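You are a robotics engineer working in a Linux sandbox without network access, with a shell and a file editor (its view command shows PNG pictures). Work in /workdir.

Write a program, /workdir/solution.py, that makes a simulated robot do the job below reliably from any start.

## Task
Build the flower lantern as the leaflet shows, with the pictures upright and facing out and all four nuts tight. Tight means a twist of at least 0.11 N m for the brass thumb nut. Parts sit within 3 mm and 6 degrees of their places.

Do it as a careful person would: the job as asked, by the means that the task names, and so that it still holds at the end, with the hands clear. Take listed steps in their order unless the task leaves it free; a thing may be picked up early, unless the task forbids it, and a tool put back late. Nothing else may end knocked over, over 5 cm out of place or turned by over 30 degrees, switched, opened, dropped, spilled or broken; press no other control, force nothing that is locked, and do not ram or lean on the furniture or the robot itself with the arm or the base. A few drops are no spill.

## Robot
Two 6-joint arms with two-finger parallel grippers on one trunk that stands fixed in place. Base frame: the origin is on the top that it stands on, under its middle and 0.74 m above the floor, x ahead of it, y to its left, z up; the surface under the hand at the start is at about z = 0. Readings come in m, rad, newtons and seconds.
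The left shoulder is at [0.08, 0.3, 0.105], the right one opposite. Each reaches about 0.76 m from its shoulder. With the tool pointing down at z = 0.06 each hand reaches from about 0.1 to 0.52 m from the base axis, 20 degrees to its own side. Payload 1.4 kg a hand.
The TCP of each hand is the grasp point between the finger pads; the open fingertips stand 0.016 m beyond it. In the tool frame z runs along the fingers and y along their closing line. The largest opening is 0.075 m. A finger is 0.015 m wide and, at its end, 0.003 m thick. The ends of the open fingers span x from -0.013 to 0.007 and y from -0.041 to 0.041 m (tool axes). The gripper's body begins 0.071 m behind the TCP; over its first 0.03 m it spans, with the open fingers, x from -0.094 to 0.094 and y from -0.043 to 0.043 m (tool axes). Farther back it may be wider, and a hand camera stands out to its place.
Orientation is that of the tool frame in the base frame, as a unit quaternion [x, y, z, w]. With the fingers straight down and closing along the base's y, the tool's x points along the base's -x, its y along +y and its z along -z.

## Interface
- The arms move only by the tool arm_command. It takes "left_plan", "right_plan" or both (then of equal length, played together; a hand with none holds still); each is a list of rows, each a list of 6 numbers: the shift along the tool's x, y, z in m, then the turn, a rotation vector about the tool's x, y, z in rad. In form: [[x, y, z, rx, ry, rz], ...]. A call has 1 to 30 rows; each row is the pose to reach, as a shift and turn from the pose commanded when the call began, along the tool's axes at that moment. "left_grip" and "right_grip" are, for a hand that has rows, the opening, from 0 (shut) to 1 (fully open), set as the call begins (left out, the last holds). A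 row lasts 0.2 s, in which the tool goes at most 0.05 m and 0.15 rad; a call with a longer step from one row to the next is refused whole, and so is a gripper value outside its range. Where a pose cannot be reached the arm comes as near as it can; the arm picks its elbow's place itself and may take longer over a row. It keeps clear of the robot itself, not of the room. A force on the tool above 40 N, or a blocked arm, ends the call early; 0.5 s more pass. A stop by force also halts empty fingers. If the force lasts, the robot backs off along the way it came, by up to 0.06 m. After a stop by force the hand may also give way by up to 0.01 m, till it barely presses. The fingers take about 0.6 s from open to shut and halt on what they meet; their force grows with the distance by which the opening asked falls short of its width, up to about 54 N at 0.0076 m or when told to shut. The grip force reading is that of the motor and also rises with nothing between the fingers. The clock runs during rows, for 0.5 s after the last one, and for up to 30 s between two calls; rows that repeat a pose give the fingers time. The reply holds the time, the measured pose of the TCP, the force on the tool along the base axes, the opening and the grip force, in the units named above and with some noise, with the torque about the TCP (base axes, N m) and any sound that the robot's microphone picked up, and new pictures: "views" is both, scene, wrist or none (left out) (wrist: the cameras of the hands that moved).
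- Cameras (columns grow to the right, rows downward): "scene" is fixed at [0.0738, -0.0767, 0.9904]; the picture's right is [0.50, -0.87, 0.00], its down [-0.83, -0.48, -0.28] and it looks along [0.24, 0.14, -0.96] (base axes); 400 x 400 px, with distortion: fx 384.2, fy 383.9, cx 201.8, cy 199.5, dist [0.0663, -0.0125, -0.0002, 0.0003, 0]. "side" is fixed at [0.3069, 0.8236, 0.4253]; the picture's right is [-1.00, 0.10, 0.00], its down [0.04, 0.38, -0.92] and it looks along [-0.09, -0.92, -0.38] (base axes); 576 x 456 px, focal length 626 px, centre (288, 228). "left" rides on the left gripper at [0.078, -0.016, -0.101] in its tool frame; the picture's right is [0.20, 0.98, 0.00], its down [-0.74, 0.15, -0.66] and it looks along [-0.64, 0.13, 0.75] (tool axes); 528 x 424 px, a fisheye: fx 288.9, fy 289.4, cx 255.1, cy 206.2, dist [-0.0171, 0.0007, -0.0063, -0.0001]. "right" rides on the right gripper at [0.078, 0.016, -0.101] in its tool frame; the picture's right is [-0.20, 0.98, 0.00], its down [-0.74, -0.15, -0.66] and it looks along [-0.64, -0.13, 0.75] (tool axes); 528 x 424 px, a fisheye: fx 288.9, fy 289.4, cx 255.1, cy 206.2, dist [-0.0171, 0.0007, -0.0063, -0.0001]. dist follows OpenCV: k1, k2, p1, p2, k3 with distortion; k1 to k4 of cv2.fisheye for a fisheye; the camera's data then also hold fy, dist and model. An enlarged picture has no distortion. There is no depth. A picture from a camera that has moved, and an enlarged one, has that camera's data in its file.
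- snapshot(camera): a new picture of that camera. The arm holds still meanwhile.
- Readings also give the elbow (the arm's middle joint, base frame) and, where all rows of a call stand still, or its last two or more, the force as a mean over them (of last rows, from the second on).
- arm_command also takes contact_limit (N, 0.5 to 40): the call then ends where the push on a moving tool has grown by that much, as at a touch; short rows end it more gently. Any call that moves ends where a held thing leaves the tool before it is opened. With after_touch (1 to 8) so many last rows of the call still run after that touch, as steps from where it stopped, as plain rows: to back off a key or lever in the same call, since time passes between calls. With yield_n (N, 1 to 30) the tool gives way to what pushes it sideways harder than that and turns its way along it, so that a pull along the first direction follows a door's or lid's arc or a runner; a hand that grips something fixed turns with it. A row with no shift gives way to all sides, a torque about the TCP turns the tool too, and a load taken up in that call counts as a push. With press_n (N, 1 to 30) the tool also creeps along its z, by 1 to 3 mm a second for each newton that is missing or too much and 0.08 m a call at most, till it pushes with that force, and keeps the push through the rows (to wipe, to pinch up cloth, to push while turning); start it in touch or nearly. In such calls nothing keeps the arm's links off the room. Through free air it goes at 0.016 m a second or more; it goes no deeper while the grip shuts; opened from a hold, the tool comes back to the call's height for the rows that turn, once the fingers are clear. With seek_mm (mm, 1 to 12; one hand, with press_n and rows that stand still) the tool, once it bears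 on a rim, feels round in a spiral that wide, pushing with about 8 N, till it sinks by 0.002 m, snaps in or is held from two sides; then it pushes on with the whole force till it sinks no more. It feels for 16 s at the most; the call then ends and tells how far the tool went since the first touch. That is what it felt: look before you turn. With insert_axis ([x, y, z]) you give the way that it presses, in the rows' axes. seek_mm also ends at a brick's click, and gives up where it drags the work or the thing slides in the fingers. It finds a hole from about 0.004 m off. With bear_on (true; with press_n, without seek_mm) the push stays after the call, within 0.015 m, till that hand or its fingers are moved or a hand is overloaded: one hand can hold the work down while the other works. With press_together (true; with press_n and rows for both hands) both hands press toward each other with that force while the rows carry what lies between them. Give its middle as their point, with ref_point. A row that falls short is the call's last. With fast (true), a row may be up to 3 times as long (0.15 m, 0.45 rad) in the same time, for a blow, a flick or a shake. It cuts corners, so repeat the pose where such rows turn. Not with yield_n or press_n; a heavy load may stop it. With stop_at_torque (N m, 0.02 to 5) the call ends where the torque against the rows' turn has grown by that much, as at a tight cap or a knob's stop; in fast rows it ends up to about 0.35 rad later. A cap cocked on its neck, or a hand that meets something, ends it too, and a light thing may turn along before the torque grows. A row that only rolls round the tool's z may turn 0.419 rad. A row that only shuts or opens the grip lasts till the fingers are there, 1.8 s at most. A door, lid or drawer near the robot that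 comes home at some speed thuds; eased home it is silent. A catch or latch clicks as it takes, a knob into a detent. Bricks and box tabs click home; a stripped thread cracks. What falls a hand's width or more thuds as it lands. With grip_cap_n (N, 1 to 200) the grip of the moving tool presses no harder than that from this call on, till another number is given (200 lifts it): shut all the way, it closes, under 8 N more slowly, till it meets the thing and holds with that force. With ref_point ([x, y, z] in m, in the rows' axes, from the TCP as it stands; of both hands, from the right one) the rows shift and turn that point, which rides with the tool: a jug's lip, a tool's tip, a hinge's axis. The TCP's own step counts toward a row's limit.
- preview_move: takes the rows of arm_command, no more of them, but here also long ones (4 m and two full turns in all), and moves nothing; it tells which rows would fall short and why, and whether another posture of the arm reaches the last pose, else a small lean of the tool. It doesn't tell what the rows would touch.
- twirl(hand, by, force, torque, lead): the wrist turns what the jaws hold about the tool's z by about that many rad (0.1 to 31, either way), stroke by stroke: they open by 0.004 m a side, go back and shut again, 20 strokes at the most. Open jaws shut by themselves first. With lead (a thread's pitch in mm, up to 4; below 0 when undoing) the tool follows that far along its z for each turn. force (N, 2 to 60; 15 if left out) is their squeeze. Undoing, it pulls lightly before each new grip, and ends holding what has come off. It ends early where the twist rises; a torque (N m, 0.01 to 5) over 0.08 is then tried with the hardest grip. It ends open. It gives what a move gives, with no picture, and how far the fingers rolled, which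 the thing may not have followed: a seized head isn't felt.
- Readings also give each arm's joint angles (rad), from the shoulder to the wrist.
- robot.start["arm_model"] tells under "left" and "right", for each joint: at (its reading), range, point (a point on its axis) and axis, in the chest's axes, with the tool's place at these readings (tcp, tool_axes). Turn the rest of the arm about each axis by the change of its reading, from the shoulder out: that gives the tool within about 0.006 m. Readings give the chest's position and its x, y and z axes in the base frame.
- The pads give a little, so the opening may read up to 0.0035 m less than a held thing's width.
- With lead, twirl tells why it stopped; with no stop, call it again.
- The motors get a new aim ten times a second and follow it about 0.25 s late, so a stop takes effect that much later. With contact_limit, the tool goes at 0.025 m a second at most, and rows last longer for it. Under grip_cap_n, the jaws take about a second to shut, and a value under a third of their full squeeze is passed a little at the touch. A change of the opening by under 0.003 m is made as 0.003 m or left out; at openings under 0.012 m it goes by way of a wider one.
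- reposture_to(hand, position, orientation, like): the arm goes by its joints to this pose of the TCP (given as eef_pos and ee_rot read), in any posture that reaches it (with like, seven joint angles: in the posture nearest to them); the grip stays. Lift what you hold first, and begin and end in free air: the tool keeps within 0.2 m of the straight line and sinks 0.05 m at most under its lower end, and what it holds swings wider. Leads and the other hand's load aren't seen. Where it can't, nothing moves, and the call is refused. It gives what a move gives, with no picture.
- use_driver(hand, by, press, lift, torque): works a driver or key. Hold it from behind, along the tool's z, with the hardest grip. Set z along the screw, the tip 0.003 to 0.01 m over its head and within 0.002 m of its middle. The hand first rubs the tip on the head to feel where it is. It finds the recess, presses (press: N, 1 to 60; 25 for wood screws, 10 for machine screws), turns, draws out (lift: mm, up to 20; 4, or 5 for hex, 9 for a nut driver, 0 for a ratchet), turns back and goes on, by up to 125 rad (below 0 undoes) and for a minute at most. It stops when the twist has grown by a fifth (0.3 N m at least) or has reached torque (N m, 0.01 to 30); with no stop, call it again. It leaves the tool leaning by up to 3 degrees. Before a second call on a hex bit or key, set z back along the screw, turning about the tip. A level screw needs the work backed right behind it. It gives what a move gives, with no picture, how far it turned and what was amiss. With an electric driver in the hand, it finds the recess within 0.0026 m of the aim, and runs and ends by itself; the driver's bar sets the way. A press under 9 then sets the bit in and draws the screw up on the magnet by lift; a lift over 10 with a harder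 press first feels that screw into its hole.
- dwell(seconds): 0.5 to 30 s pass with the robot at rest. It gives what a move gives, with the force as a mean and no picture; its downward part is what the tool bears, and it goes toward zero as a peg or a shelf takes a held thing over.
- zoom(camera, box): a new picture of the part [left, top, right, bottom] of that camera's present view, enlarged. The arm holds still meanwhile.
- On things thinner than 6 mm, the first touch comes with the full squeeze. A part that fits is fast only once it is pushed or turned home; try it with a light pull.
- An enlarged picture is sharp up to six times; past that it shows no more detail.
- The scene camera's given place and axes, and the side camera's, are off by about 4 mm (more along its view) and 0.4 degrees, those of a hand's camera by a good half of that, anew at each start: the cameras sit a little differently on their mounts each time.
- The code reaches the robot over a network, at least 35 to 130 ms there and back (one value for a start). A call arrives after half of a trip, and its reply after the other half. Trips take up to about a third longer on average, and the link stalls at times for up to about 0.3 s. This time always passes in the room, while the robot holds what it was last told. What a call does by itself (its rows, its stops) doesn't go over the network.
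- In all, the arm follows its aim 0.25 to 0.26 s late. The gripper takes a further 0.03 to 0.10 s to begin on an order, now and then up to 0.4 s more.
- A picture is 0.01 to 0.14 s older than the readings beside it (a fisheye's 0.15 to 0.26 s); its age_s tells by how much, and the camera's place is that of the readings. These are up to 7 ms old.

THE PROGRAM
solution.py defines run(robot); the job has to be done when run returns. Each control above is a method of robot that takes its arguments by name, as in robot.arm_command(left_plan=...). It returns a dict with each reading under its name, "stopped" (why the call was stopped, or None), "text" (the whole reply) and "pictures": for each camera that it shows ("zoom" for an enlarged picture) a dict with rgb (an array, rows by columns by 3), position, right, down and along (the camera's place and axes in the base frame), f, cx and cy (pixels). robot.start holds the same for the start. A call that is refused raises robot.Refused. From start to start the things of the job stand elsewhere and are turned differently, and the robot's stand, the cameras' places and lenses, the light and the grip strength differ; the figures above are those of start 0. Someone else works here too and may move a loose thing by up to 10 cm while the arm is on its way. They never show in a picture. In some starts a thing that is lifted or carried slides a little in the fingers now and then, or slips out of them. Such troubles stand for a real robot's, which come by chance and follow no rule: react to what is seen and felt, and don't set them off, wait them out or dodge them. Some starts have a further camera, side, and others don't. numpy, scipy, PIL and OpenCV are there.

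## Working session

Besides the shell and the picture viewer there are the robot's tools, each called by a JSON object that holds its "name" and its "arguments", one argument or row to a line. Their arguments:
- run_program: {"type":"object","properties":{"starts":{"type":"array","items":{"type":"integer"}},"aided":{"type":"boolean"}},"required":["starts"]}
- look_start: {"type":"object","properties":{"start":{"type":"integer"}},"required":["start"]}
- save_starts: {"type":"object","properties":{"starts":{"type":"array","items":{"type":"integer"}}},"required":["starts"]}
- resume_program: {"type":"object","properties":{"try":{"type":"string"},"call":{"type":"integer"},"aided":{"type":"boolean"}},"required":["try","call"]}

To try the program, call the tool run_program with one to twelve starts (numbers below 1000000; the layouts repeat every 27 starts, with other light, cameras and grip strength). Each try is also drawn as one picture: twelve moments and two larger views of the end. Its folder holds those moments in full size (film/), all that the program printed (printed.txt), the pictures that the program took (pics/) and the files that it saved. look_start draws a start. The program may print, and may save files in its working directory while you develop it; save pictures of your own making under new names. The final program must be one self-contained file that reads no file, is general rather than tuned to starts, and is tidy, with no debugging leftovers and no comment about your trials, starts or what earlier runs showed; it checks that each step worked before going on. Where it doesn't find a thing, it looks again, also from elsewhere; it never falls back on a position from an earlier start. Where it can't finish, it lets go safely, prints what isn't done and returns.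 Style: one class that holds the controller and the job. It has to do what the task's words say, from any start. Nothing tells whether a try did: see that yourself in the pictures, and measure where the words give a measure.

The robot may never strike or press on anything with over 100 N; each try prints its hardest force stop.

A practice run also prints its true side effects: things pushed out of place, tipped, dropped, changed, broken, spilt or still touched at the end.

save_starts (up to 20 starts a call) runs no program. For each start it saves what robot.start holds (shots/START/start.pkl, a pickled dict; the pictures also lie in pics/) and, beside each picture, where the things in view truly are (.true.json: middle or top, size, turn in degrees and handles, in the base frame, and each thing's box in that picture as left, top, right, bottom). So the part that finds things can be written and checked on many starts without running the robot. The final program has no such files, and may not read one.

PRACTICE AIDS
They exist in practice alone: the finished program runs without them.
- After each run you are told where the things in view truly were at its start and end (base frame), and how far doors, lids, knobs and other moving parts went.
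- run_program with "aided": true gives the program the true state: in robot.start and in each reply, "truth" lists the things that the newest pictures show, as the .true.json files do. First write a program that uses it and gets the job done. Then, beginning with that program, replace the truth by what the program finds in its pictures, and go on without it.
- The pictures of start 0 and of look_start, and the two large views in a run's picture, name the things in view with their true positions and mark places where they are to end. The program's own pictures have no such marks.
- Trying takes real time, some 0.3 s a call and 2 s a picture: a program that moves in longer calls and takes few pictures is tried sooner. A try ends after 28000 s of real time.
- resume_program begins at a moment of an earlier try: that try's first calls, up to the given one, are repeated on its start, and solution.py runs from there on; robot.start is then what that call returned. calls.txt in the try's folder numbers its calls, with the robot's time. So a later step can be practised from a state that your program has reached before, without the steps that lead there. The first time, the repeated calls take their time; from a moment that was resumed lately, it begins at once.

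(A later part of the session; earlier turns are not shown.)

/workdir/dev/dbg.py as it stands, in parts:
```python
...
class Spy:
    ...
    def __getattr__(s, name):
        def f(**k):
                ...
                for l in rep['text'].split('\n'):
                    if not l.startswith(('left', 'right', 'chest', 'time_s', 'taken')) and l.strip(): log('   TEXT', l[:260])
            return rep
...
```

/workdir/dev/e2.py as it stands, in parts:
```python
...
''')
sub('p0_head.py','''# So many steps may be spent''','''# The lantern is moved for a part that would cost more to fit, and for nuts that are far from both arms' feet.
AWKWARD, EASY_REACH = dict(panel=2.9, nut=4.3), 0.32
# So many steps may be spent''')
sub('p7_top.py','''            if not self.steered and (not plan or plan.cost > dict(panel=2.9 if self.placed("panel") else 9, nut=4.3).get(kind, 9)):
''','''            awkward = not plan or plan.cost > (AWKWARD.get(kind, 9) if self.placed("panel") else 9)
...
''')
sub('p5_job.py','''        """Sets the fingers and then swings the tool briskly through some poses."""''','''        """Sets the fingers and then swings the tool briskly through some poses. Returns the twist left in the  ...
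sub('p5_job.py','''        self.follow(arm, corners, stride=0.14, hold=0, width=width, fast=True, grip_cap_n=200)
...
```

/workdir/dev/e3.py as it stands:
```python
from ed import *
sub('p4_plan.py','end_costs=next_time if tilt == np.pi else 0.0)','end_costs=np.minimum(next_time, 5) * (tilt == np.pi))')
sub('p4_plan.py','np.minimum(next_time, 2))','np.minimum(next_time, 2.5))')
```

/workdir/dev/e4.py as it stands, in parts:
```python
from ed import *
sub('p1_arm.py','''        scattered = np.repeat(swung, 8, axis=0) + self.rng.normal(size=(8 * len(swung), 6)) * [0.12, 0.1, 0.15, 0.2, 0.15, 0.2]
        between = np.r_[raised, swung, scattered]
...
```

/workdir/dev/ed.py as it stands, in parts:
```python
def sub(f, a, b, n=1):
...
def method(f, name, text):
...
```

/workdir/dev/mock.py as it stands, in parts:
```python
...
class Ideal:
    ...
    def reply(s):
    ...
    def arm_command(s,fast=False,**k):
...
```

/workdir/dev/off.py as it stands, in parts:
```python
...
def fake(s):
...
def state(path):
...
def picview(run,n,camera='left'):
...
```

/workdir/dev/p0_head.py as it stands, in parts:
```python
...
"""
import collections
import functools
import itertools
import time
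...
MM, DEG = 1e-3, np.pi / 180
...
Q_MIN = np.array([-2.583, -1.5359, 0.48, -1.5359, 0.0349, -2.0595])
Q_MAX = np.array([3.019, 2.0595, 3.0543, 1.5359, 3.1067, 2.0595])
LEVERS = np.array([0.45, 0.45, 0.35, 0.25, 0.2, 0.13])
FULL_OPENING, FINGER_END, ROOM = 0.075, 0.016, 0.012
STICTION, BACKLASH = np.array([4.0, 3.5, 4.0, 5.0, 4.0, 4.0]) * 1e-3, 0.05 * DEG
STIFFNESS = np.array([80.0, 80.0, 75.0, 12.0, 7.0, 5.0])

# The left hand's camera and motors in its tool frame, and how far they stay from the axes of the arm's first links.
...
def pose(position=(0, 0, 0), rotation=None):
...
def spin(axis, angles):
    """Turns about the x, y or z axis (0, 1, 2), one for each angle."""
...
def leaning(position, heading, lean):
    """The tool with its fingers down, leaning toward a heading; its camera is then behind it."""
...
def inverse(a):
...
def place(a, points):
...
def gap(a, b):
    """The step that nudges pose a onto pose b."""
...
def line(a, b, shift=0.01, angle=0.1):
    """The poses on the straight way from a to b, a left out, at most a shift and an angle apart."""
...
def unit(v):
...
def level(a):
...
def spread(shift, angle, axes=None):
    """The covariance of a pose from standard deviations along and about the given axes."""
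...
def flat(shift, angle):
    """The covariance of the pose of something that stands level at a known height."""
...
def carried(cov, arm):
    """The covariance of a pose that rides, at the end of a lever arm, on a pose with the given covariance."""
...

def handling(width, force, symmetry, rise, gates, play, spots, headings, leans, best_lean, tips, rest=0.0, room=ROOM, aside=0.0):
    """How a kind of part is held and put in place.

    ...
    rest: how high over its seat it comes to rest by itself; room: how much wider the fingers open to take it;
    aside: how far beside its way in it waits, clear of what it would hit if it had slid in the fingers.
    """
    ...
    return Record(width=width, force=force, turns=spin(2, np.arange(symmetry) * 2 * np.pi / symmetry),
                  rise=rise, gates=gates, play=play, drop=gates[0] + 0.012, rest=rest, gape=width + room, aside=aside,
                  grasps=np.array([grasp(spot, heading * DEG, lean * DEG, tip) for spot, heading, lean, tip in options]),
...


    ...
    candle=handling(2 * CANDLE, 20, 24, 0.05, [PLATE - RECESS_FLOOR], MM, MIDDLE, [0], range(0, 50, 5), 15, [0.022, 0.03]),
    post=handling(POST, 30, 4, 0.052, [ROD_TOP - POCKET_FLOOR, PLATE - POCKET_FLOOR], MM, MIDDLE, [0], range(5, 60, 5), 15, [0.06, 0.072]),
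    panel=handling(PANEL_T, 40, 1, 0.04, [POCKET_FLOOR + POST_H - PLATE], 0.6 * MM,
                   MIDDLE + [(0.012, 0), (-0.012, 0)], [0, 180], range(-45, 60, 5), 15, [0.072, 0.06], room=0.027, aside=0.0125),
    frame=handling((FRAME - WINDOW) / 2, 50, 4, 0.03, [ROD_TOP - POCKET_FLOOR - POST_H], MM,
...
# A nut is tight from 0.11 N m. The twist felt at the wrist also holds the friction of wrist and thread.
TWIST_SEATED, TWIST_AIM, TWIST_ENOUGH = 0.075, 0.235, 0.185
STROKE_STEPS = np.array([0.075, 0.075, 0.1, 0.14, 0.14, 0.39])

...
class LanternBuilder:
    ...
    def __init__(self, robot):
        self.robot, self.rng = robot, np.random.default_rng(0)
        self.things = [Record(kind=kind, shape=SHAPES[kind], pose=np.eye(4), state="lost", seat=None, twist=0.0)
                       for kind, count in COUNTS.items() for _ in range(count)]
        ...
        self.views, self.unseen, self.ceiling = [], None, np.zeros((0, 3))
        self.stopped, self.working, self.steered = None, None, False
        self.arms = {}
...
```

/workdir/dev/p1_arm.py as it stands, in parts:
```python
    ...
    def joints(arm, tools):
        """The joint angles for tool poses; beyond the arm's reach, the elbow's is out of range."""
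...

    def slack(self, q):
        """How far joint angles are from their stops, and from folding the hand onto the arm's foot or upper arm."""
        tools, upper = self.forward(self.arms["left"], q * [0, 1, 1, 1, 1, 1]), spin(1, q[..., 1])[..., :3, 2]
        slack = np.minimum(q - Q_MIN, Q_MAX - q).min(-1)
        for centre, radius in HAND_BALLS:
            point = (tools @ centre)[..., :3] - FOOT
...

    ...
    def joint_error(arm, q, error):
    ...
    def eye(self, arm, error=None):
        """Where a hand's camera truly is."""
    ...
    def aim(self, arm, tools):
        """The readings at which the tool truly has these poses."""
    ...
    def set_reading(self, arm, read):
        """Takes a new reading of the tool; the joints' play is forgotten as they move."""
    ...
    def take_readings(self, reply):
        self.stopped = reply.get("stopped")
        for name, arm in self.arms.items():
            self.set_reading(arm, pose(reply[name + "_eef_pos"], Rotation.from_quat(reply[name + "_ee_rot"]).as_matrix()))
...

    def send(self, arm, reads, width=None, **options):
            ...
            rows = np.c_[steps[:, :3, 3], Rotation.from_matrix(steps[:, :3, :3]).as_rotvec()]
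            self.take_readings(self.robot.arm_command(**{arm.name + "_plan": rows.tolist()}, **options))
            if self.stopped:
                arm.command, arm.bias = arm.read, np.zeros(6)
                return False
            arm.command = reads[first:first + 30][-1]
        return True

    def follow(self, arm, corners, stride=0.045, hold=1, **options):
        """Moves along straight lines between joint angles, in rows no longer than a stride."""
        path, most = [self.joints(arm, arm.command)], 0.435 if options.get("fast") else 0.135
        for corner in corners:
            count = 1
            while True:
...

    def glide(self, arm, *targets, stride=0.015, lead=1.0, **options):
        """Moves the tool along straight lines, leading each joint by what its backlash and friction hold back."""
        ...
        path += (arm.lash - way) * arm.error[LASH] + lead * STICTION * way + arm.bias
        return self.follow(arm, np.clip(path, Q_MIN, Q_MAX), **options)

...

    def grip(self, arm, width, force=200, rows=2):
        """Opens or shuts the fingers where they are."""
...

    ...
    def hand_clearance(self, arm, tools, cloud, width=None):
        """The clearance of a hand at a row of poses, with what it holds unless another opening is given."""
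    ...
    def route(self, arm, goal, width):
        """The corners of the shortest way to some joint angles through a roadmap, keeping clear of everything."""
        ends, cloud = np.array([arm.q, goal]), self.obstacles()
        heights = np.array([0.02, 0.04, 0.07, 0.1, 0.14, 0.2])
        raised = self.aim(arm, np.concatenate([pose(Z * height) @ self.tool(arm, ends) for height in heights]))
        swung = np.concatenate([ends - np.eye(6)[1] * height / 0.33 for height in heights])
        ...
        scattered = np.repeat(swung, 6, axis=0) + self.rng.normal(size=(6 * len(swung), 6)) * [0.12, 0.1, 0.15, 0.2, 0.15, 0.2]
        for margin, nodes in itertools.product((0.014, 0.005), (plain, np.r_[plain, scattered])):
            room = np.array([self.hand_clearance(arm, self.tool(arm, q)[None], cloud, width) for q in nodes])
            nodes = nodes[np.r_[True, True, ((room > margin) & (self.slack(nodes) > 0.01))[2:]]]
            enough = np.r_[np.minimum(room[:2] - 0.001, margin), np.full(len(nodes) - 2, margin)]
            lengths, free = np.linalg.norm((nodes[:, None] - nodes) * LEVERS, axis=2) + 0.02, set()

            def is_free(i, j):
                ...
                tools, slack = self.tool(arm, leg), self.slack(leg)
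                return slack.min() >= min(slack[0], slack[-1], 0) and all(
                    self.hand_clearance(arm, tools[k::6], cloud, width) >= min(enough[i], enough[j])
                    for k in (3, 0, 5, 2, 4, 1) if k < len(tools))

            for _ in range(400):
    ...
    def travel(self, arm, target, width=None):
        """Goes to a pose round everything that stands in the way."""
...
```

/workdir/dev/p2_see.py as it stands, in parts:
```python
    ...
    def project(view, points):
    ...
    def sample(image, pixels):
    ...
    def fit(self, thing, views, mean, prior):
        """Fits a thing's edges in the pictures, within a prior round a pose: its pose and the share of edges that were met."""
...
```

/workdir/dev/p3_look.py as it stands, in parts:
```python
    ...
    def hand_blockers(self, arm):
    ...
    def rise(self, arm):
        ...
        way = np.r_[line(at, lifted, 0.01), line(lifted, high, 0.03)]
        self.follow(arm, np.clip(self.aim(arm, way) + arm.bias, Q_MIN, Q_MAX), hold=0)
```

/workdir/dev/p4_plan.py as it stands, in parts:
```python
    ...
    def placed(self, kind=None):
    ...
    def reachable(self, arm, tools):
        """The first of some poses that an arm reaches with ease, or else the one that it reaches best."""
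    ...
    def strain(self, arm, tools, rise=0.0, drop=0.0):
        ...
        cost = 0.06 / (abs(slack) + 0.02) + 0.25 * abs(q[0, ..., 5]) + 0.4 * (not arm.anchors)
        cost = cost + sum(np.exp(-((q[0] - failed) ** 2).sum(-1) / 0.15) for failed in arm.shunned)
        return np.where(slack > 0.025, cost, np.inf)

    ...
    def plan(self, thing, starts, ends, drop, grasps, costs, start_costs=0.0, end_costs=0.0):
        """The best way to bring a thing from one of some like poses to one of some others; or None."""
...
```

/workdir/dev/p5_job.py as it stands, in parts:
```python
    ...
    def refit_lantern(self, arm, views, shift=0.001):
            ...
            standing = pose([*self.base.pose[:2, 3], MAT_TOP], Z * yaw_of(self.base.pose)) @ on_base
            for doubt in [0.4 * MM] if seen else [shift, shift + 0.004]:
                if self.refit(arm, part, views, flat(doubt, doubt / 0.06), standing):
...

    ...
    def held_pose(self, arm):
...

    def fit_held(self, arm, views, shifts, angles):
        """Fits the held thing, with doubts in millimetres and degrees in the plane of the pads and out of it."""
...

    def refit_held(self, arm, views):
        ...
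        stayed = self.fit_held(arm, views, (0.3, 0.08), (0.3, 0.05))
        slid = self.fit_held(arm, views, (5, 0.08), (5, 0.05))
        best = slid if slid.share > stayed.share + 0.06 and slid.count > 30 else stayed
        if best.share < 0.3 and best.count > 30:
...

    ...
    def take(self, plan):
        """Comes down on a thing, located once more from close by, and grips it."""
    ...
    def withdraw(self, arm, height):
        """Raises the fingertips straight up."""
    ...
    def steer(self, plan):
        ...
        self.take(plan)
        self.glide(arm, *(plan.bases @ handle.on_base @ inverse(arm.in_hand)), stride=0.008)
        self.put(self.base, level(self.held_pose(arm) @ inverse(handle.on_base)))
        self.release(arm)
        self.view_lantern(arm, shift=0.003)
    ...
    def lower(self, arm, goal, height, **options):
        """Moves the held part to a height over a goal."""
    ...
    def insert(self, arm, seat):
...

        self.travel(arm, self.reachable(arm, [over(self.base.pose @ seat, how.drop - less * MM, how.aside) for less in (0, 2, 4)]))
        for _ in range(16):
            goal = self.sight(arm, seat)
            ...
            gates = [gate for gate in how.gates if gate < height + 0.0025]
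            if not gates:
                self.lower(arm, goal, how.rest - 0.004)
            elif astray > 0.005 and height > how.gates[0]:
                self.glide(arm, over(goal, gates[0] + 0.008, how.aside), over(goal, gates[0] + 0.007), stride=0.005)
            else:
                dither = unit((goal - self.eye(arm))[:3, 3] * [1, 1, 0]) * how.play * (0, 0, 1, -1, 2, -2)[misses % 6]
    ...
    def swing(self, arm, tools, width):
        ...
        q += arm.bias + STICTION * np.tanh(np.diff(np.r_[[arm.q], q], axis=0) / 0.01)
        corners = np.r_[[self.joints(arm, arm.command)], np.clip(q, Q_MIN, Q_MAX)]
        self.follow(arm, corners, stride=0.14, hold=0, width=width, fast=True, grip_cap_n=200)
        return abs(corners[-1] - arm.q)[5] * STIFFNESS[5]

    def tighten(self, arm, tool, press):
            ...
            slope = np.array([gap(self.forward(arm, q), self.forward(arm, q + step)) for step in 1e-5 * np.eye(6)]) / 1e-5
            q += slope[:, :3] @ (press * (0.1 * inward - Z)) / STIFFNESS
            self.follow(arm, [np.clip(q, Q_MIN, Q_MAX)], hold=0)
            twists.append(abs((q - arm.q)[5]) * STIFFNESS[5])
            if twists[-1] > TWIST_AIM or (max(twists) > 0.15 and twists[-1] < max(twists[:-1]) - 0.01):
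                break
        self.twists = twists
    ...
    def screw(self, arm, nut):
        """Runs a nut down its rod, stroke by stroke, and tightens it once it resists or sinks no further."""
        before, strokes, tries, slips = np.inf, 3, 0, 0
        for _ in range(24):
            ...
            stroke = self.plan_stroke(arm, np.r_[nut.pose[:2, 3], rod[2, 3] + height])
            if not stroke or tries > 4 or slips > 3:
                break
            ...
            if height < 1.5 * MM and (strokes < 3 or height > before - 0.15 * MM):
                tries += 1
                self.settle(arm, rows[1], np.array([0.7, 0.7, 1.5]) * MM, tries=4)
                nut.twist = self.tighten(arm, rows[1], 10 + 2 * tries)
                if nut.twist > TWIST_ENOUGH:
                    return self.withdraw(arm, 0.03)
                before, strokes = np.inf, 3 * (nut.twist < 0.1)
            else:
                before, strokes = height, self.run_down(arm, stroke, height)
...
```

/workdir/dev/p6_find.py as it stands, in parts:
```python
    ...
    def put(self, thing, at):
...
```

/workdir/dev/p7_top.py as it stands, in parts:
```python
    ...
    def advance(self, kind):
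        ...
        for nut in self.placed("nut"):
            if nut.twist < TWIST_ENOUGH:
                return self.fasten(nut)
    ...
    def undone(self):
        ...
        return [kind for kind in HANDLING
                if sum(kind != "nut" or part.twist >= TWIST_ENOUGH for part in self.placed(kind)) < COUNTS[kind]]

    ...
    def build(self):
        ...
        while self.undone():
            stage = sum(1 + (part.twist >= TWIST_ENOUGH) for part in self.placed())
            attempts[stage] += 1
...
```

```bash
cd /workdir/dev; mkdir -p bak2; cp p[0-9]_*.py bak2/; cat > e5.py <<'E'
from ed import *
import re
# --- true joint stops
for f in ('p1_arm.py','p3_look.py','p4_plan.py'):
    s=open(f).read(); s=re.sub(r'self\.slack\((?!arm)', 'self.slack(arm, ', s); open(f,'w').write(s)
sub('p1_arm.py','def slack(self, q):','def slack(self, arm, q):')
sub('p1_arm.py','''        slack = np.minimum(q - Q_MIN, Q_MAX - q).min(-1)
''','''        true = q + self.joint_error(arm, q, arm.error)
        slack = np.min([q - Q_MIN, Q_MAX - q, true - Q_MIN + OVERTRAVEL, Q_MAX + OVERTRAVEL - true], axis=0).min(-1)
''')
sub('p0_head.py','LEVERS = np.array','OVERTRAVEL = 2 * DEG\nLEVERS = np.array')
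# --- resync
sub('p1_arm.py','''            self.take_readings(self.robot.arm_command(**{arm.name + "_plan": rows.tolist()}, **options))
            if self.stopped:
                arm.command, arm.bias = arm.read, np.zeros(6)
                return False
''','''            reply = self.robot.arm_command(**{arm.name + "_plan": rows.tolist()}, **options)
            self.take_readings(reply)
            self.stopped = bool(reply["stopped"]) or "out of reach" in reply["text"]
            if self.stopped:
                self.restart(arm, reply[arm.name + "_joint angles"])
                return False
''')
sub('p1_arm.py','''        self.stopped = reply.get("stopped")
''','')
sub('p1_arm.py','''    def follow(self''','''    def restart(self, arm, posture):
        """After a move that was cut short: commands the pose that the tool has, from which the next rows count."""
        arm.command, arm.bias = arm.read, np.zeros(6)
        with contextlib.suppress(self.robot.Refused):
            self.take_readings(self.robot.reposture_to(
                hand=arm.name, position=arm.read[:3, 3].tolist(), like=[float(angle) for angle in posture],
                orientation=Rotation.from_matrix(arm.read[:3, :3]).as_quat().tolist()))

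    def follow(self''')
sub('p0_head.py','import collections\n','import collections\nimport contextlib\n')
sub('p0_head.py','self.stopped, self.working, self.steered = None, None, False','self.working, self.stopped, self.steered = None, False, False')
sub('p1_arm.py','''        for corner in corners:
            count = 1''','''        for corner in np.clip(corners, Q_MIN + 0.003, Q_MAX - 0.003):
            count = 1''')
sub('p1_arm.py','self.follow(arm, np.clip(path, Q_MIN, Q_MAX), **options)','self.follow(arm, path, **options)')
sub('p3_look.py','self.follow(arm, np.clip(self.aim(arm, way) + arm.bias, Q_MIN, Q_MAX), hold=0)','self.follow(arm, self.aim(arm, way) + arm.bias, hold=0)')
# --- routes: the clearance has to grow away from the ends
sub('p1_arm.py','''        for margin, nodes in itertools.product((0.014, 0.005), (plain, np.r_[plain, scattered])):''',
'''        margins, tips = (0.024, 0.014, 0.005)[not arm.held:], self.tool(arm, ends)[:, :2, 3]
        for margin, nodes in itertools.product(margins, (plain, np.r_[plain, scattered])):''')
sub('p1_arm.py','''            enough = np.r_[np.minimum(room[:2] - 0.001, margin), np.full(len(nodes) - 2, margin)]
''','')
sub('p1_arm.py','''                return slack.min() >= min(slack[0], slack[-1], 0) and all(
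                    self.hand_clearance(arm, tools[k::6], cloud, width) >= min(enough[i], enough[j])
                    for k in (3, 0, 5, 2, 4, 1) if k < len(tools))
''','''                away = np.linalg.norm(tools[:, None, :2, 3] - tips, axis=2)
                enough = np.minimum((room[:2] - 0.001 + 0.15 * np.maximum(away - 0.015, 0)).min(1), margin)
                return slack.min() >= min(slack[0], slack[-1], 0) and all(
                    self.hand_clearance(arm, tools[k, None], cloud, width) >= enough[k] for k in self.rng.permutation(len(leg)))
''')
sub('p1_arm.py','''through a roadmap, keeping clear of everything."""''','''through a roadmap, keeping clear of everything.

        Only near its ends may the way be as narrow as they are. A held thing, which may slide, gets more room.
        """''')
sub('p1_arm.py','''    def grip(self''','''    def drag(self, arm, targets):
        """Moves the tool through some poses against friction, leading each joint by as much as it has lagged."""
        lead, stops = np.zeros(6), [self.tool(arm), *targets]
        path = self.aim(arm, np.concatenate([line(a, b, 0.012, 0.2) for a, b in itertools.pairwise(stops)]))
        for q in [*path, path[-1], path[-1]]:
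            if not self.follow(arm, [q + lead], stride=0.008, hold=0):
                return
            lead = np.clip(lead + 0.6 * (q - arm.q), -DRAG_TORQUES / STIFFNESS, DRAG_TORQUES / STIFFNESS)
        self.follow(arm, [arm.q])

    def grip(self''')
sub('p0_head.py','''STIFFNESS = np.array([80.0, 80.0, 75.0, 12.0, 7.0, 5.0])
''','''STIFFNESS, DRAG_TORQUES = np.array([80.0, 80.0, 75.0, 12.0, 7.0, 5.0]), np.array([3.5, 3.0, 3.0, 1.8, 1.3, 0.7])
''')
sub('p5_job.py','''        self.glide(arm, *(plan.bases @ handle.on_base @ inverse(arm.in_hand)), stride=0.008)
        self.put(self.base, level(self.held_pose(arm) @ inverse(handle.on_base)))
''','''        self.drag(arm, pose(Z * 0.0015) @ plan.bases @ handle.on_base @ inverse(arm.in_hand))
        self.put(self.base, level(self.held_pose(arm) @ inverse(handle.on_base)))
''')
sub('p5_job.py','[shift, shift + 0.004]','[shift, shift + 0.004, shift + 0.01]')
# --- slides
method('p5_job.py','fit_held','''
    def fit_held(self, arm, views, shifts, angles, sunk=0.0):
        """Fits the held thing, with doubts in millimetres and degrees in the plane of the pads and out of it."""
        tool = self.tool(arm)
        at = pose(sunk * unit(tool[:3, 1] * tool[2, 1] - Z)) @ self.eye(arm) @ arm.in_eye
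        doubt = spread(np.take(shifts, [0, 1, 0]) * MM, np.take(angles, [1, 0, 1]) * DEG, tool)
        return self.fit(arm.held, views, at, carried(doubt, at[:3, 3] - place(tool, Z * 0.005)))
''')
sub('p5_job.py','''        slid = self.fit_held(arm, views, (5, 0.08), (5, 0.05))
''','''        depth = place(self.held_pose(arm), arm.held.shape.corners)[:, 2].max() - place(self.tool(arm), Z * FINGER_END)[2]
        slides = np.arange(-0.004, depth, 0.004) if stayed.share < 0.8 else [0.0]
        slid = max((self.fit_held(arm, views, (2.5, 0.08), (3, 0.05), sunk) for sunk in slides), key=lambda fit: fit.share)
''')
sub('p5_job.py','''        self.travel(arm, self.reachable(arm, [over(self.base.pose @ seat, how.drop - less * MM, how.aside) for less in (0, 2, 4)]))
''','''        heights = how.drop + np.linspace(how.spare, -0.004, 6)
        self.travel(arm, self.reachable(arm, [over(self.base.pose @ seat, height, how.aside) for height in heights]))
''')
sub('p5_job.py','''            if not gates:
                self.lower(arm, goal, how.rest - 0.004)
            elif astray > 0.005 and height > how.gates[0]:
                self.glide(arm, over(goal, gates[0] + 0.008, how.aside), over(goal, gates[0] + 0.007), stride=0.005)
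''','''            if astray > 0.005:
                clear = how.gates[0] + 0.007
                self.glide(arm, pose(Z * max(clear - off[:, 2].min(), 0)) @ self.tool(arm),
                           over(goal, clear + MM, how.aside), over(goal, clear), stride=0.005)
            elif not gates:
                self.lower(arm, goal, how.rest - 0.004)
''')
sub('p0_head.py','rest=0.0, room=ROOM, aside=0.0):','rest=0.0, room=ROOM, aside=0.0, spare=0.0):')
sub('p0_head.py','aside: how far beside its way in it waits, clear of what it would hit if it had slid in the fingers.','aside, spare: how far beside and above its way in it waits, clear of what it would hit if it had slid in the fingers.')
sub('p0_head.py','gape=width + room, aside=aside,','gape=width + room, aside=aside, spare=spare,')
sub('p0_head.py','range(5, 60, 5), 15, [0.06, 0.072]),','range(5, 60, 5), 15, [0.06, 0.072], spare=0.014),')
sub('p0_head.py','room=0.027, aside=0.0125),','room=0.027, aside=0.0125, spare=0.014),')
# --- nuts
sub('p5_job.py','''        corners = np.r_[[self.joints(arm, arm.command)], np.clip(q, Q_MIN, Q_MAX)]
''','''        corners = np.r_[[self.joints(arm, arm.command)], q]
''')
sub('p5_job.py','''        return abs(corners[-1] - arm.q)[5] * STIFFNESS[5]''','''        return abs(self.joints(arm, arm.command) - arm.q)[5] * STIFFNESS[5]''')
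sub('p5_job.py','''            q += slope[:, :3] @ (press * (0.1 * inward - Z)) / STIFFNESS
            self.follow(arm, [np.clip(q, Q_MIN, Q_MAX)], hold=0)
            twists.append(abs((q - arm.q)[5]) * STIFFNESS[5])
            if twists[-1] > TWIST_AIM or (max(twists) > 0.15 and twists[-1] < max(twists[:-1]) - 0.01):
''','''            if not self.follow(arm, [q + slope[:, :3] @ (press * (0.1 * inward - Z)) / STIFFNESS], hold=0):
                break
            twists.append(-arm.side * (q - arm.q)[5] * STIFFNESS[5])
            if twists[-1] > TWIST_AIM or (max(twists) > TWIST_FIRM and twists[-1] < max(twists) - 0.01):
''')
sub('p5_job.py','before, strokes, tries, slips = np.inf, 3, 0, 0','before, strokes, slips, twists = np.inf, 3, 0, []')
sub('p5_job.py','if not stroke or tries > 4 or slips > 3:','if not stroke or len(twists) == len(PRESSES) or slips > 3:')
sub('p5_job.py','''                tries += 1
''','')
sub('p5_job.py','''                nut.twist = self.tighten(arm, rows[1], 10 + 2 * tries)
                if nut.twist > TWIST_ENOUGH:
                    return self.withdraw(arm, 0.03)
                before, strokes = np.inf, 3 * (nut.twist < 0.1)
''','''                twists.append(self.tighten(arm, rows[1], PRESSES[len(twists)]))
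                nut.tight = twists[-1] > TWIST_ENOUGH or np.sum(np.array(twists) > TWIST_FIRM) > 1
                if nut.tight:
                    return self.withdraw(arm, 0.03)
                before, strokes = np.inf, 3 * (twists[-1] < TWIST_SEATED)
''')
sub('p0_head.py','''TWIST_SEATED, TWIST_AIM, TWIST_ENOUGH = 0.075, 0.235, 0.185
''','''# Where the fingers slip before it is surely enough, it has to be firm twice over.
TWIST_SEATED, TWIST_FIRM, TWIST_ENOUGH, TWIST_AIM = 0.075, 0.15, 0.195, 0.235
PRESSES = (9, 9, 11, 7, 13, 9)
''')
sub('p0_head.py','seat=None, twist=0.0)','seat=None, tight=False)')
sub('p7_top.py','if nut.twist < TWIST_ENOUGH:','if not nut.tight:')
sub('p7_top.py','or part.twist >= TWIST_ENOUGH for part','or part.tight for part')
sub('p7_top.py','sum(1 + (part.twist >= TWIST_ENOUGH) for part','sum(1 + part.tight for part')
sub('p7_top.py','''        if arm:
            arm.shunned''','''        for candle in self.placed("candle") if self.lost("base") and len(self.placed("panel")) < 3 else []:
            candle.state = "lost"
        if arm:
            arm.shunned''')
E
python3 e5.py && grep -n "twist" p6_find.py p7_top.py truth.py mock.py dbg.py; sed -i "s/if not l.startswith(('left', 'right', 'chest', 'time_s', 'taken')) and l.strip()/if not l.startswith(('left_', 'right_', 'chest', 'time_s', 'taken')) and 'joints allow' not in l and l.strip()/" dbg.py; cat mock.py; python3 - <<'E'
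from off import *
B=fake(0)
for a in B.arms.values():
    t=leaning([.3,a.side*.2,.14],0,.1); print(a.name,(B.joints(a,pose(t[:3,3])@spin(2,-.1)@pose(-t[:3,3])@t)-B.joints(a,t))[5], a.side)
E
```

```text
truth.py:15:        out.append(Record(kind=kind, pose=at, shape=SHAPES[kind], state='loose', twist=0.))
"ideal robot: checks the planning and the code paths of the whole job"
from off import *
import traceback
class Ideal:
    def __init__(s,B):
        s.B=B; s.t=0; s.n=0; s.cmd={n:a.read.copy() for n,a in B.arms.items()}; s.read=dict(s.cmd); s.open={n:.075 for n in B.arms}; s.width=0; s.looks=0; s.clip=0
    def reply(s):
        r=dict(stopped=None,time_s=s.t)
        for n in s.cmd:
            r.update({n+'_eef_pos':s.read[n][:3,3],n+'_ee_rot':Rotation.from_matrix(s.read[n][:3,:3]).as_quat(),n+'_opening':s.open[n],n+'_contact_force':[0,0,0],n+'_torque':[0,0,0]})
        return r
    def arm_command(s,fast=False,**k):
        s.n+=1
        for n,a in s.B.arms.items():
            rows=k.get(n+'_plan')
            if rows is None: continue
            assert 1<=len(rows)<=30
            P=[np.eye(4)]+[pose(r[:3],r[3:]) for r in rows]
            for p,q in zip(P,P[1:]):
                g=gap(p,q); assert np.linalg.norm(g[:3])<=.05*(3 if fast else 1) and np.linalg.norm(g[3:])<=.15*(3 if fast else 1),g
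            s.cmd[n]=s.cmd[n]@P[-1]; q=B.joints(a,s.cmd[n])
            d=q-a.q; q=a.q+np.sign(d)*np.maximum(abs(d)-STICTION*.8,0)
            s.read[n]=B.forward(a,np.clip(q,Q_MIN,Q_MAX)); s.t+=.2*len(rows)+.6
            if n+'_grip' in k: s.open[n]=max(k[n+'_grip']*.075,s.width)
        return s.reply()
def mock(s,seed):
    global B
    B=fake(s); R=B.robot=Ideal(B); rng=np.random.default_rng(seed); B.rng=rng
    for a in B.arms.values(): a.error=rng.normal(size=39)*ERROR_SIZES*.8; a.error[LASH]=-.1*DEG; a.error[PLAY]=0
    def look(arm,*sub): arm.anchors+=1; R.t+=.6; R.looks+=1; return []
    B.look=look; B.fit=lambda thing,views,at,prior,*a,**k: Record(pose=at,share=1.,cov=prior,count=99)
    take,tighten=B.take,B.tighten
    def take2(plan): R.width=HANDLING[plan.thing.kind].width; return take(plan)
    B.take=take2; B.tighten=lambda *a: tighten(*a)*0+.22
    return B,R
if __name__=='__main__':
  seed=int(os.environ.get('SEED',0))
  for s in [int(a) for a in sys.argv[1:]] or LAYOUTS:
    B,R=mock(s,seed*100+s); out=[]; t0=time.process_time()
    for name in ('install','steer','set_aside'):
        def f(plan,old=getattr(B,name),name=name): out.append(dict(install='',steer='S',set_aside='T')[name]+f'{plan.arm.name[0]}{plan.cost:.1f}'); return old(plan)
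        setattr(B,name,f)
    try:
        B.unseen=np.ones(len(TABLE_SPOTS)); B.keep=lambda *a:0
        for t in B.things:
            t.seat=None
            if t.kind=='panel': t.pose=level(t.pose); t.shape=SHAPES[list(RACKS)[0]]
        B.things=[t for t in B.things if t.kind!='stand']
        def relocate(thing,views,guesses,blur=0): return True
        B.relocate=relocate
        B.ceiling=B.clutter()
        for a in B.arms.values(): B.rise(a)
        for a in B.arms.values(): B.park(a)
        k=0; last=None
        while B.undone():
            kind=B.undone()[0]
            if kind!=last: out.append(kind[:3]+':'); k=0; last=kind
            B.advance(kind); k+=1; assert k<20
        for a in B.arms.values(): B.park(a)
        out.append('r '+' '.join(str(round(min(np.linalg.norm((n.pose[:3,3]-FOOT*[1,sd,1])[:2]) for sd in (1,-1))*100)) for n in B.placed('nut')))
    except Exception as e: out.append('FAIL '+repr(e)+' '+' '.join(f'{f.name}:{f.lineno}' for f in traceback.extract_tb(e.__traceback__)[1:]))
    print(f'{s:2d} {R.t:.0f}s {R.n}c {R.looks}l cpu{time.process_time()-t0:.0f}',' '.join(out),flush=True)
left -0.09058060186210343 1.0
right 0.09090800485728867 -1.0
```

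```bash
cd /workdir/dev; sed -i "s/twist=0\.))/tight=False))/" truth.py; sed -i "s/r=dict(stopped=None,time_s=s.t)/r=dict(stopped=None,time_s=s.t,text='')/" mock.py; cat > t40.py <<'E'
from off import *
def test(run,st,calls,cam):
    B=state(f'{run}/state{st}'); a=B.arms[cam]
    for n in calls:
        v=picview(run,n,cam); B.set_reading(a,v.read@inverse(a.mount)); v.pose=B.eye(a); v.hand=B.hand_blockers(a)
        a.in_hand=B.plan_now; a.in_eye=inverse(B.eye(a))@B.tool(a)@B.plan_now
        t=time.process_time()
        r=[(round(s*1e3),B.fit_held(a,[v],(2.5,.08),(3,.05),s)) for s in np.arange(-.004,.028,.004)]
        print(run,n,'stayed',round(B.fit_held(a,[v],(.3,.08),(.3,.05)).share,2),f'cpu {time.process_time()-t:.1f}')
        for s,f in r:
            g=gap(B.plan_now,inverse(B.tool(a))@f.pose); print('   ',s,round(f.share,2),f.count,(g[[0,2]]*1e3).round(1),round(g[4]/DEG,1),end='')
        print()
test('030_start145',266,[219,222,231,264],'right')
test('030_start155',345,[138,151,164],'left')
E
python3 t40.py; (SEED=3 python3 mock.py 0 1 2 3 4 5 6 7 8 9 10 11 12 > m1.txt & SEED=3 python3 mock.py 13 14 16 17 18 19 20 21 22 23 24 25 26 > m2.txt; wait); cat m1.txt m2.txt | cut -c1-200
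```

```text
030_start145 219 stayed 0.37 cpu 0.5
    -4 0.42 96 [ 0.  -2.7] 1.7    0 0.85 98 [4.8 7.2] 1.8    4 0.87 98 [4.9 7.9] 2.0    8 0.88 98 [4.9 8.3] 2.1    12 0.84 98 [4.9 8.8] 2.3    16 0.84 98 [4.9 9. ] 2.4    20 0.61 100 [ 4.4 11.3] 1.1    24 0.4 102 [ 9.6 20.9] 2.0
030_start145 222 stayed 0.27 cpu 0.5
    -4 0.4 96 [ 2.1 -2.8] 3.1    0 0.57 98 [4.8 5.5] 1.3    4 0.69 98 [4.8 7. ] 1.7    8 0.78 98 [7.4 8.2] 3.5    12 0.78 98 [7.5 8.5] 3.6    16 0.81 98 [7.5 9. ] 3.8    20 0.81 98 [7.5 9.3] 3.9    24 0.46 79 [12.2 19.7] 3.7
030_start145 231 stayed 0.28 cpu 0.5
    -4 0.51 96 [6.4 0.8] 5.6    0 0.54 96 [6.  2.7] 4.6    4 0.8 81 [7.3 8.4] 3.5    8 0.8 82 [7.5 8.6] 3.7    12 0.77 81 [8.2 9.4] 4.3    16 0.75 81 [8.6 9.7] 4.6    20 0.74 81 [8.8 9.9] 4.7    24 0.42 78 [13.2 21. ] 4.1
030_start145 264 stayed 0.28 cpu 0.5
    -4 0.41 96 [ 3.2 -1.2] 3.6    0 0.54 96 [6.1 2.5] 4.8    4 0.66 98 [7.3 8.4] 3.5    8 0.68 98 [4.9 8. ] 2.0    12 0.66 98 [8.  9.2] 4.1    16 0.75 81 [8.3 9.6] 4.4    20 0.62 98 [8.6 9.8] 4.6    24 0.63 98 [ 8.7 10. ] 4.8
030_start155 138 stayed 0.29 cpu 0.4
    -4 0.4 89 [ 1.8 -0.2] 2.4    0 0.4 93 [4.2 4.6] 2.1    4 0.43 93 [4.9 6.1] 2.3    8 0.75 100 [10.9 17.8] 2.5    12 0.77 100 [10.9 18. ] 2.6    16 0.77 100 [10.9 18. ] 2.6    20 0.8 100 [10.9 18.1] 2.6    24 0.8 100 [10.9 18.1] 2.7
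030_start155 151 stayed 0.29 cpu 0.4
    -4 0.52 50 [ 5.3 -6.2] 6.5    0 0.52 52 [ 7.3 -3. ] 6.1    4 0.56 71 [17.2  5.9] 9.4    8 0.55 69 [17.1  6.6] 9.2    12 0.47 83 [16.9  7.8] 8.3    16 0.5 101 [18.8 13.4] 7.8    20 0.48 100 [15.5 14.9] 5.1    24 0.49 100 [15.5 14.9] 5.2
030_start155 164 stayed 0.27 cpu 0.4
    -4 0.58 48 [ 4.3 -5.7] 5.5    0 0.54 52 [ 6.9 -2.8] 5.8    4 0.56 73 [16.2  8.2] 7.9    8 0.55 56 [11.9  3.8] 6.5    12 0.56 75 [16.2  8.4] 7.7    16 0.59 100 [18.5 13.4] 7.4    20 0.52 101 [18.3 13.5] 7.1    24 0.36 101 [17.7 14.2] 5.6
 0 950s 480c 125l cpu13 can: r1.5 pos: r1.6 r2.1 l2.1 l1.6 pan: l1.9 l2.4 l2.2 l2.8 fra: l1.2 nut: Sl0.2 l2.3 l2.4 l2.4 l3.0 roo: l0.9 r 38 26 32 33
 1 991s 536c 132l cpu16 can: r1.5 pos: r1.0 r1.1 r1.1 r1.2 pan: r1.0 Sr9.3 r1.5 r2.0 Sr1.7 r1.2 fra: r0.9 nut: Sr0.2 r3.1 r2.7 Sr0.2 r2.9 Sr0.2 r2.6 roo: r0.7 r 38 36 29 27
 2 988s 479c 134l cpu16 can: r1.7 pos: r1.3 l1.9 l1.3 l1.6 pan: l2.0 l1.8 Sl3.6 l1.5 l2.0 fra: r1.4 nut: l2.2 Tl1.8 l2.4 Tr1.5 l2.6 l3.0 roo: l1.1 r 30 39 28 37
 3 930s 451c 126l cpu14 can: r1.6 pos: r1.5 l2.2 l1.4 l1.5 pan: l1.9 l2.3 l2.3 Sl1.7 l1.3 fra: l1.0 nut: l2.1 l2.6 l2.6 r3.0 roo: l0.7 r 37 35 29 26
 4 949s 415c 121l cpu16 can: r1.6 pos: l2.4 l1.4 l1.5 l2.2 pan: l2.0 l1.9 l2.0 l2.5 fra: l1.1 nut: l2.3 l2.4 l2.5 l2.5 roo: l0.6 r 20 33 27 28
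 5 877s 407c 115l cpu15 can: l1.7 pos: l1.7 l1.6 l1.4 l1.4 pan: l1.7 l2.0 l2.0 l2.3 fra: l1.2 nut: l2.2 l3.4 l2.3 l2.8 roo: l0.7 r 26 39 32 34
 6 952s 502c 132l cpu16 can: r1.9 pos: r2.1 l2.1 l1.3 l1.8 pan: l1.8 l2.4 l2.7 Sl2.0 l1.7 fra: l1.3 nut: Sl0.3 l2.2 Sl0.2 l2.4 l2.6 l2.9 roo: l0.9 r 35 37 26 29
 7 934s 483c 126l cpu13 can: r1.7 pos: r1.7 l2.0 l1.4 l1.7 pan: l1.9 l1.9 Sl3.0 l1.3 l1.3 fra: l1.0 nut: l2.1 l2.3 l2.6 l2.9 roo: l0.8 r 38 38 29 29
 8 942s 464c 121l cpu14 can: r1.8 pos: r1.1 r1.0 r1.1 r1.1 pan: r1.1 Sr9.4 r1.3 r2.5 Sr1.7 r1.2 fra: r0.7 nut: r2.5 r2.6 r2.5 r2.6 roo: r0.7 r 36 34 27 25
 9 990s 468c 123l cpu17 can: r1.5 pos: r1.0 r1.2 r1.2 r1.3 pan: r1.2 Sr9.2 r1.3 r2.0 Sr1.6 r1.2 fra: r0.7 nut: r2.2 r2.6 Sr0.1 r3.8 r2.5 roo: r0.6 r 30 32 24 21
10 955s 461c 126l cpu23 can: r1.7 pos: r0.9 r0.9 r0.9 r1.0 pan: r0.9 Sr8.6 r1.3 r1.6 Sr1.6 r1.1 fra: r0.7 nut: Tr2.6 Tr1.8 r3.2 r2.5 r2.3 r2.5 roo: r0.6 r 34 32 25 23
11 952s 491c 129l cpu17 can: r1.7 pos: r1.2 r1.2 r1.4 r1.4 pan: r1.3 Sr9.5 r1.0 Sr4.3 r1.6 r2.6 fra: r1.0 nut: Sr0.3 r2.7 Sr0.3 r2.7 r2.5 r2.7 roo: r1.0 r 33 38 26 32
12 933s 438c 125l cpu14 can: r1.5 pos: r1.4 l2.3 l1.5 l1.6 pan: l1.9 l2.4 l2.4 l2.6 fra: l1.1 nut: l2.3 l2.4 r2.8 l2.5 roo: l0.7 r 36 23 30 31
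13 945s 476c 121l cpu14 can: r1.6 pos: r1.2 r1.2 r1.3 r1.4 pan: r1.4 r2.3 Sr4.8 r1.7 r1.8 fra: r1.2 nut: Sr0.2 r3.4 r2.6 r4.1 r2.4 roo: r0.8 r 32 38 33 26
14 940s 483c 126l cpu15 can: r1.7 pos: r0.9 r0.9 r1.1 r1.1 pan: r1.0 Sr8.9 r1.4 r1.7 Sr1.6 r1.2 fra: r1.1 nut: Sr0.2 r2.3 r2.6 r2.5 r4.1 roo: r0.7 r 42 39 34 30
16 907s 464c 122l cpu14 can: r1.7 pos: r1.2 r1.1 r1.1 r1.1 pan: r1.1 Sr10.2 r1.7 r2.2 Sr1.8 r1.3 fra: r0.9 nut: r2.3 r2.6 r2.7 r2.9 roo: r0.8 r 35 37 29 26
17 933s 459c 122l cpu15 can: r1.5 pos: r1.6 r2.0 l2.0 l1.3 pan: l2.0 l1.8 l1.8 l2.6 fra: l1.1 nut: l2.3 l2.3 l2.3 l2.7 roo: l0.6 r 33 40 27 35
18 1034s 508c 135l cpu17 can: r1.6 pos: l2.0 l1.3 l1.2 l1.2 pan: l1.5 l1.8 Sl3.4 l1.5 l1.7 fra: l1.2 nut: l2.2 Tr2.1 Tl1.4 r3.4 l2.6 l2.5 roo: l0.9 r 28 38 29 37
19 945s 429c 125l cpu15 can: r1.4 pos: r1.9 l2.1 l1.4 l1.6 pan: l1.7 l2.0 l2.3 l2.4 fra: l1.2 nut: Sl0.2 l2.3 l2.3 l2.3 l2.6 roo: l1.4 r 38 25 33 32
20 976s 485c 124l cpu19 can: l1.6 pos: l1.4 l1.2 l1.4 l1.4 pan: l1.5 l1.9 l2.0 l2.9 fra: l4.3 nut: Sl0.2 l2.2 Tl2.5 l2.5 Tl2.1 l2.4 l2.7 roo: l0.6 r 38 31 26 34
21 1002s 455c 120l cpu17 can: r1.7 pos: r1.0 r0.9 r1.0 r1.0 pan: r1.0 Sr9.1 r1.4 r1.9 Sr1.6 r1.2 fra: r0.7 nut: r3.2 r2.8 r2.3 r2.5 roo: r0.9 r 33 25 31 22
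22 991s 507c 130l cpu20 can: r1.6 pos: r0.9 r0.9 r1.1 r1.1 pan: r0.9 Sr9.0 r1.4 r1.8 Sr2.3 r1.8 fra: r0.8 nut: r2.4 Tr1.8 Sr0.2 r2.7 Sr0.2 r2.6 r2.5 roo: r0.9 r 37 36 27 28
23 887s 466c 124l cpu14 can: r1.7 pos: r1.2 r1.1 r1.2 r1.2 pan: r1.2 Sr10.0 r1.1 Sr4.6 r1.6 r2.1 fra: r1.1 nut: r2.8 r2.7 r2.6 r2.8 roo: r0.9 r 39 33 33 26
24 923s 491c 124l cpu19 can: r1.7 pos: r1.2 r1.3 r1.4 r1.4 pan: r1.4 Sr9.5 r1.1 Sr4.5 r1.7 r2.6 fra: r1.0 nut: r4.4 r3.7 r3.6 r2.7 roo: r1.0 r 39 33 26 34
25 969s 439c 124l cpu18 can: r1.5 pos: r1.6 l2.2 l1.4 l1.3 pan: l1.8 l1.5 Sr3.1 l1.3 l1.4 fra: l1.0 nut: l2.2 l2.3 r2.9 l2.7 roo: l0.7 r 34 33 25 25
26 945s 465c 121l cpu14 can: r1.7 pos: r0.9 r1.0 r1.0 r1.1 pan: r1.0 Sr8.9 r1.3 r1.8 Sr1.6 r1.2 fra: r0.7 nut: r2.3 r2.6 r2.4 r2.7 roo: r0.7 r 37 35 29 26
```

```bash
cd /workdir/dev; cat > t41.py <<'E'
from off import *
B=state('030_start145/state206'); a=B.arms['right']; ims=[]
c=B.placed('candle')[0]
for n in (219,231):
    v=picview('030_start145',n,'right'); B.set_reading(a,v.read@inverse(a.mount)); v.pose=B.eye(a); v.hand=[]
    f=B.fit(c,[v],c.pose,flat(.002,.001)); print(f.share)
    rgb=v.rgb; m=(rgb[...,0]>1.35*rgb[...,2]+30)&(rgb[...,0]>150)
    # silhouette width against height on the axis
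    zs=np.arange(.040,.064,.001); P=place(f.pose,np.c_[0*zs,0*zs,zs]); side=unit(np.cross(Z,P[0]-v.pose[:3,3]))
    us=np.arange(-.008,.008,.0001)
    for z,p in zip(zs,P):
        k=B.sample(m.astype(np.float32),B.project(v,p+us[:,None]*side))[0]>.5
        print(f'{z*1e3:.0f}:{k.sum()*.05:.1f}',end=' ')
    print()
E
python3 t41.py
```

```text
0.9555555555555556
40:0.2 41:0.6 42:1.6 43:2.1 44:2.1 45:2.3 46:2.3 47:2.6 48:2.8 49:3.0 50:2.9 51:3.1 52:3.1 53:3.0 54:2.9 55:2.7 56:2.6 57:2.5 58:2.2 59:2.1 60:2.5 61:1.9 62:1.2 63:0.2 
0.9666666666666667
40:0.0 41:0.0 42:0.0 43:0.0 44:0.0 45:0.0 46:0.0 47:0.0 48:0.0 49:0.2 50:0.8 51:1.4 52:1.8 53:1.8 54:2.1 55:1.7 56:1.4 57:1.0 58:0.9 59:0.9 60:0.7 61:0.5 62:0.3 63:0.0 
```

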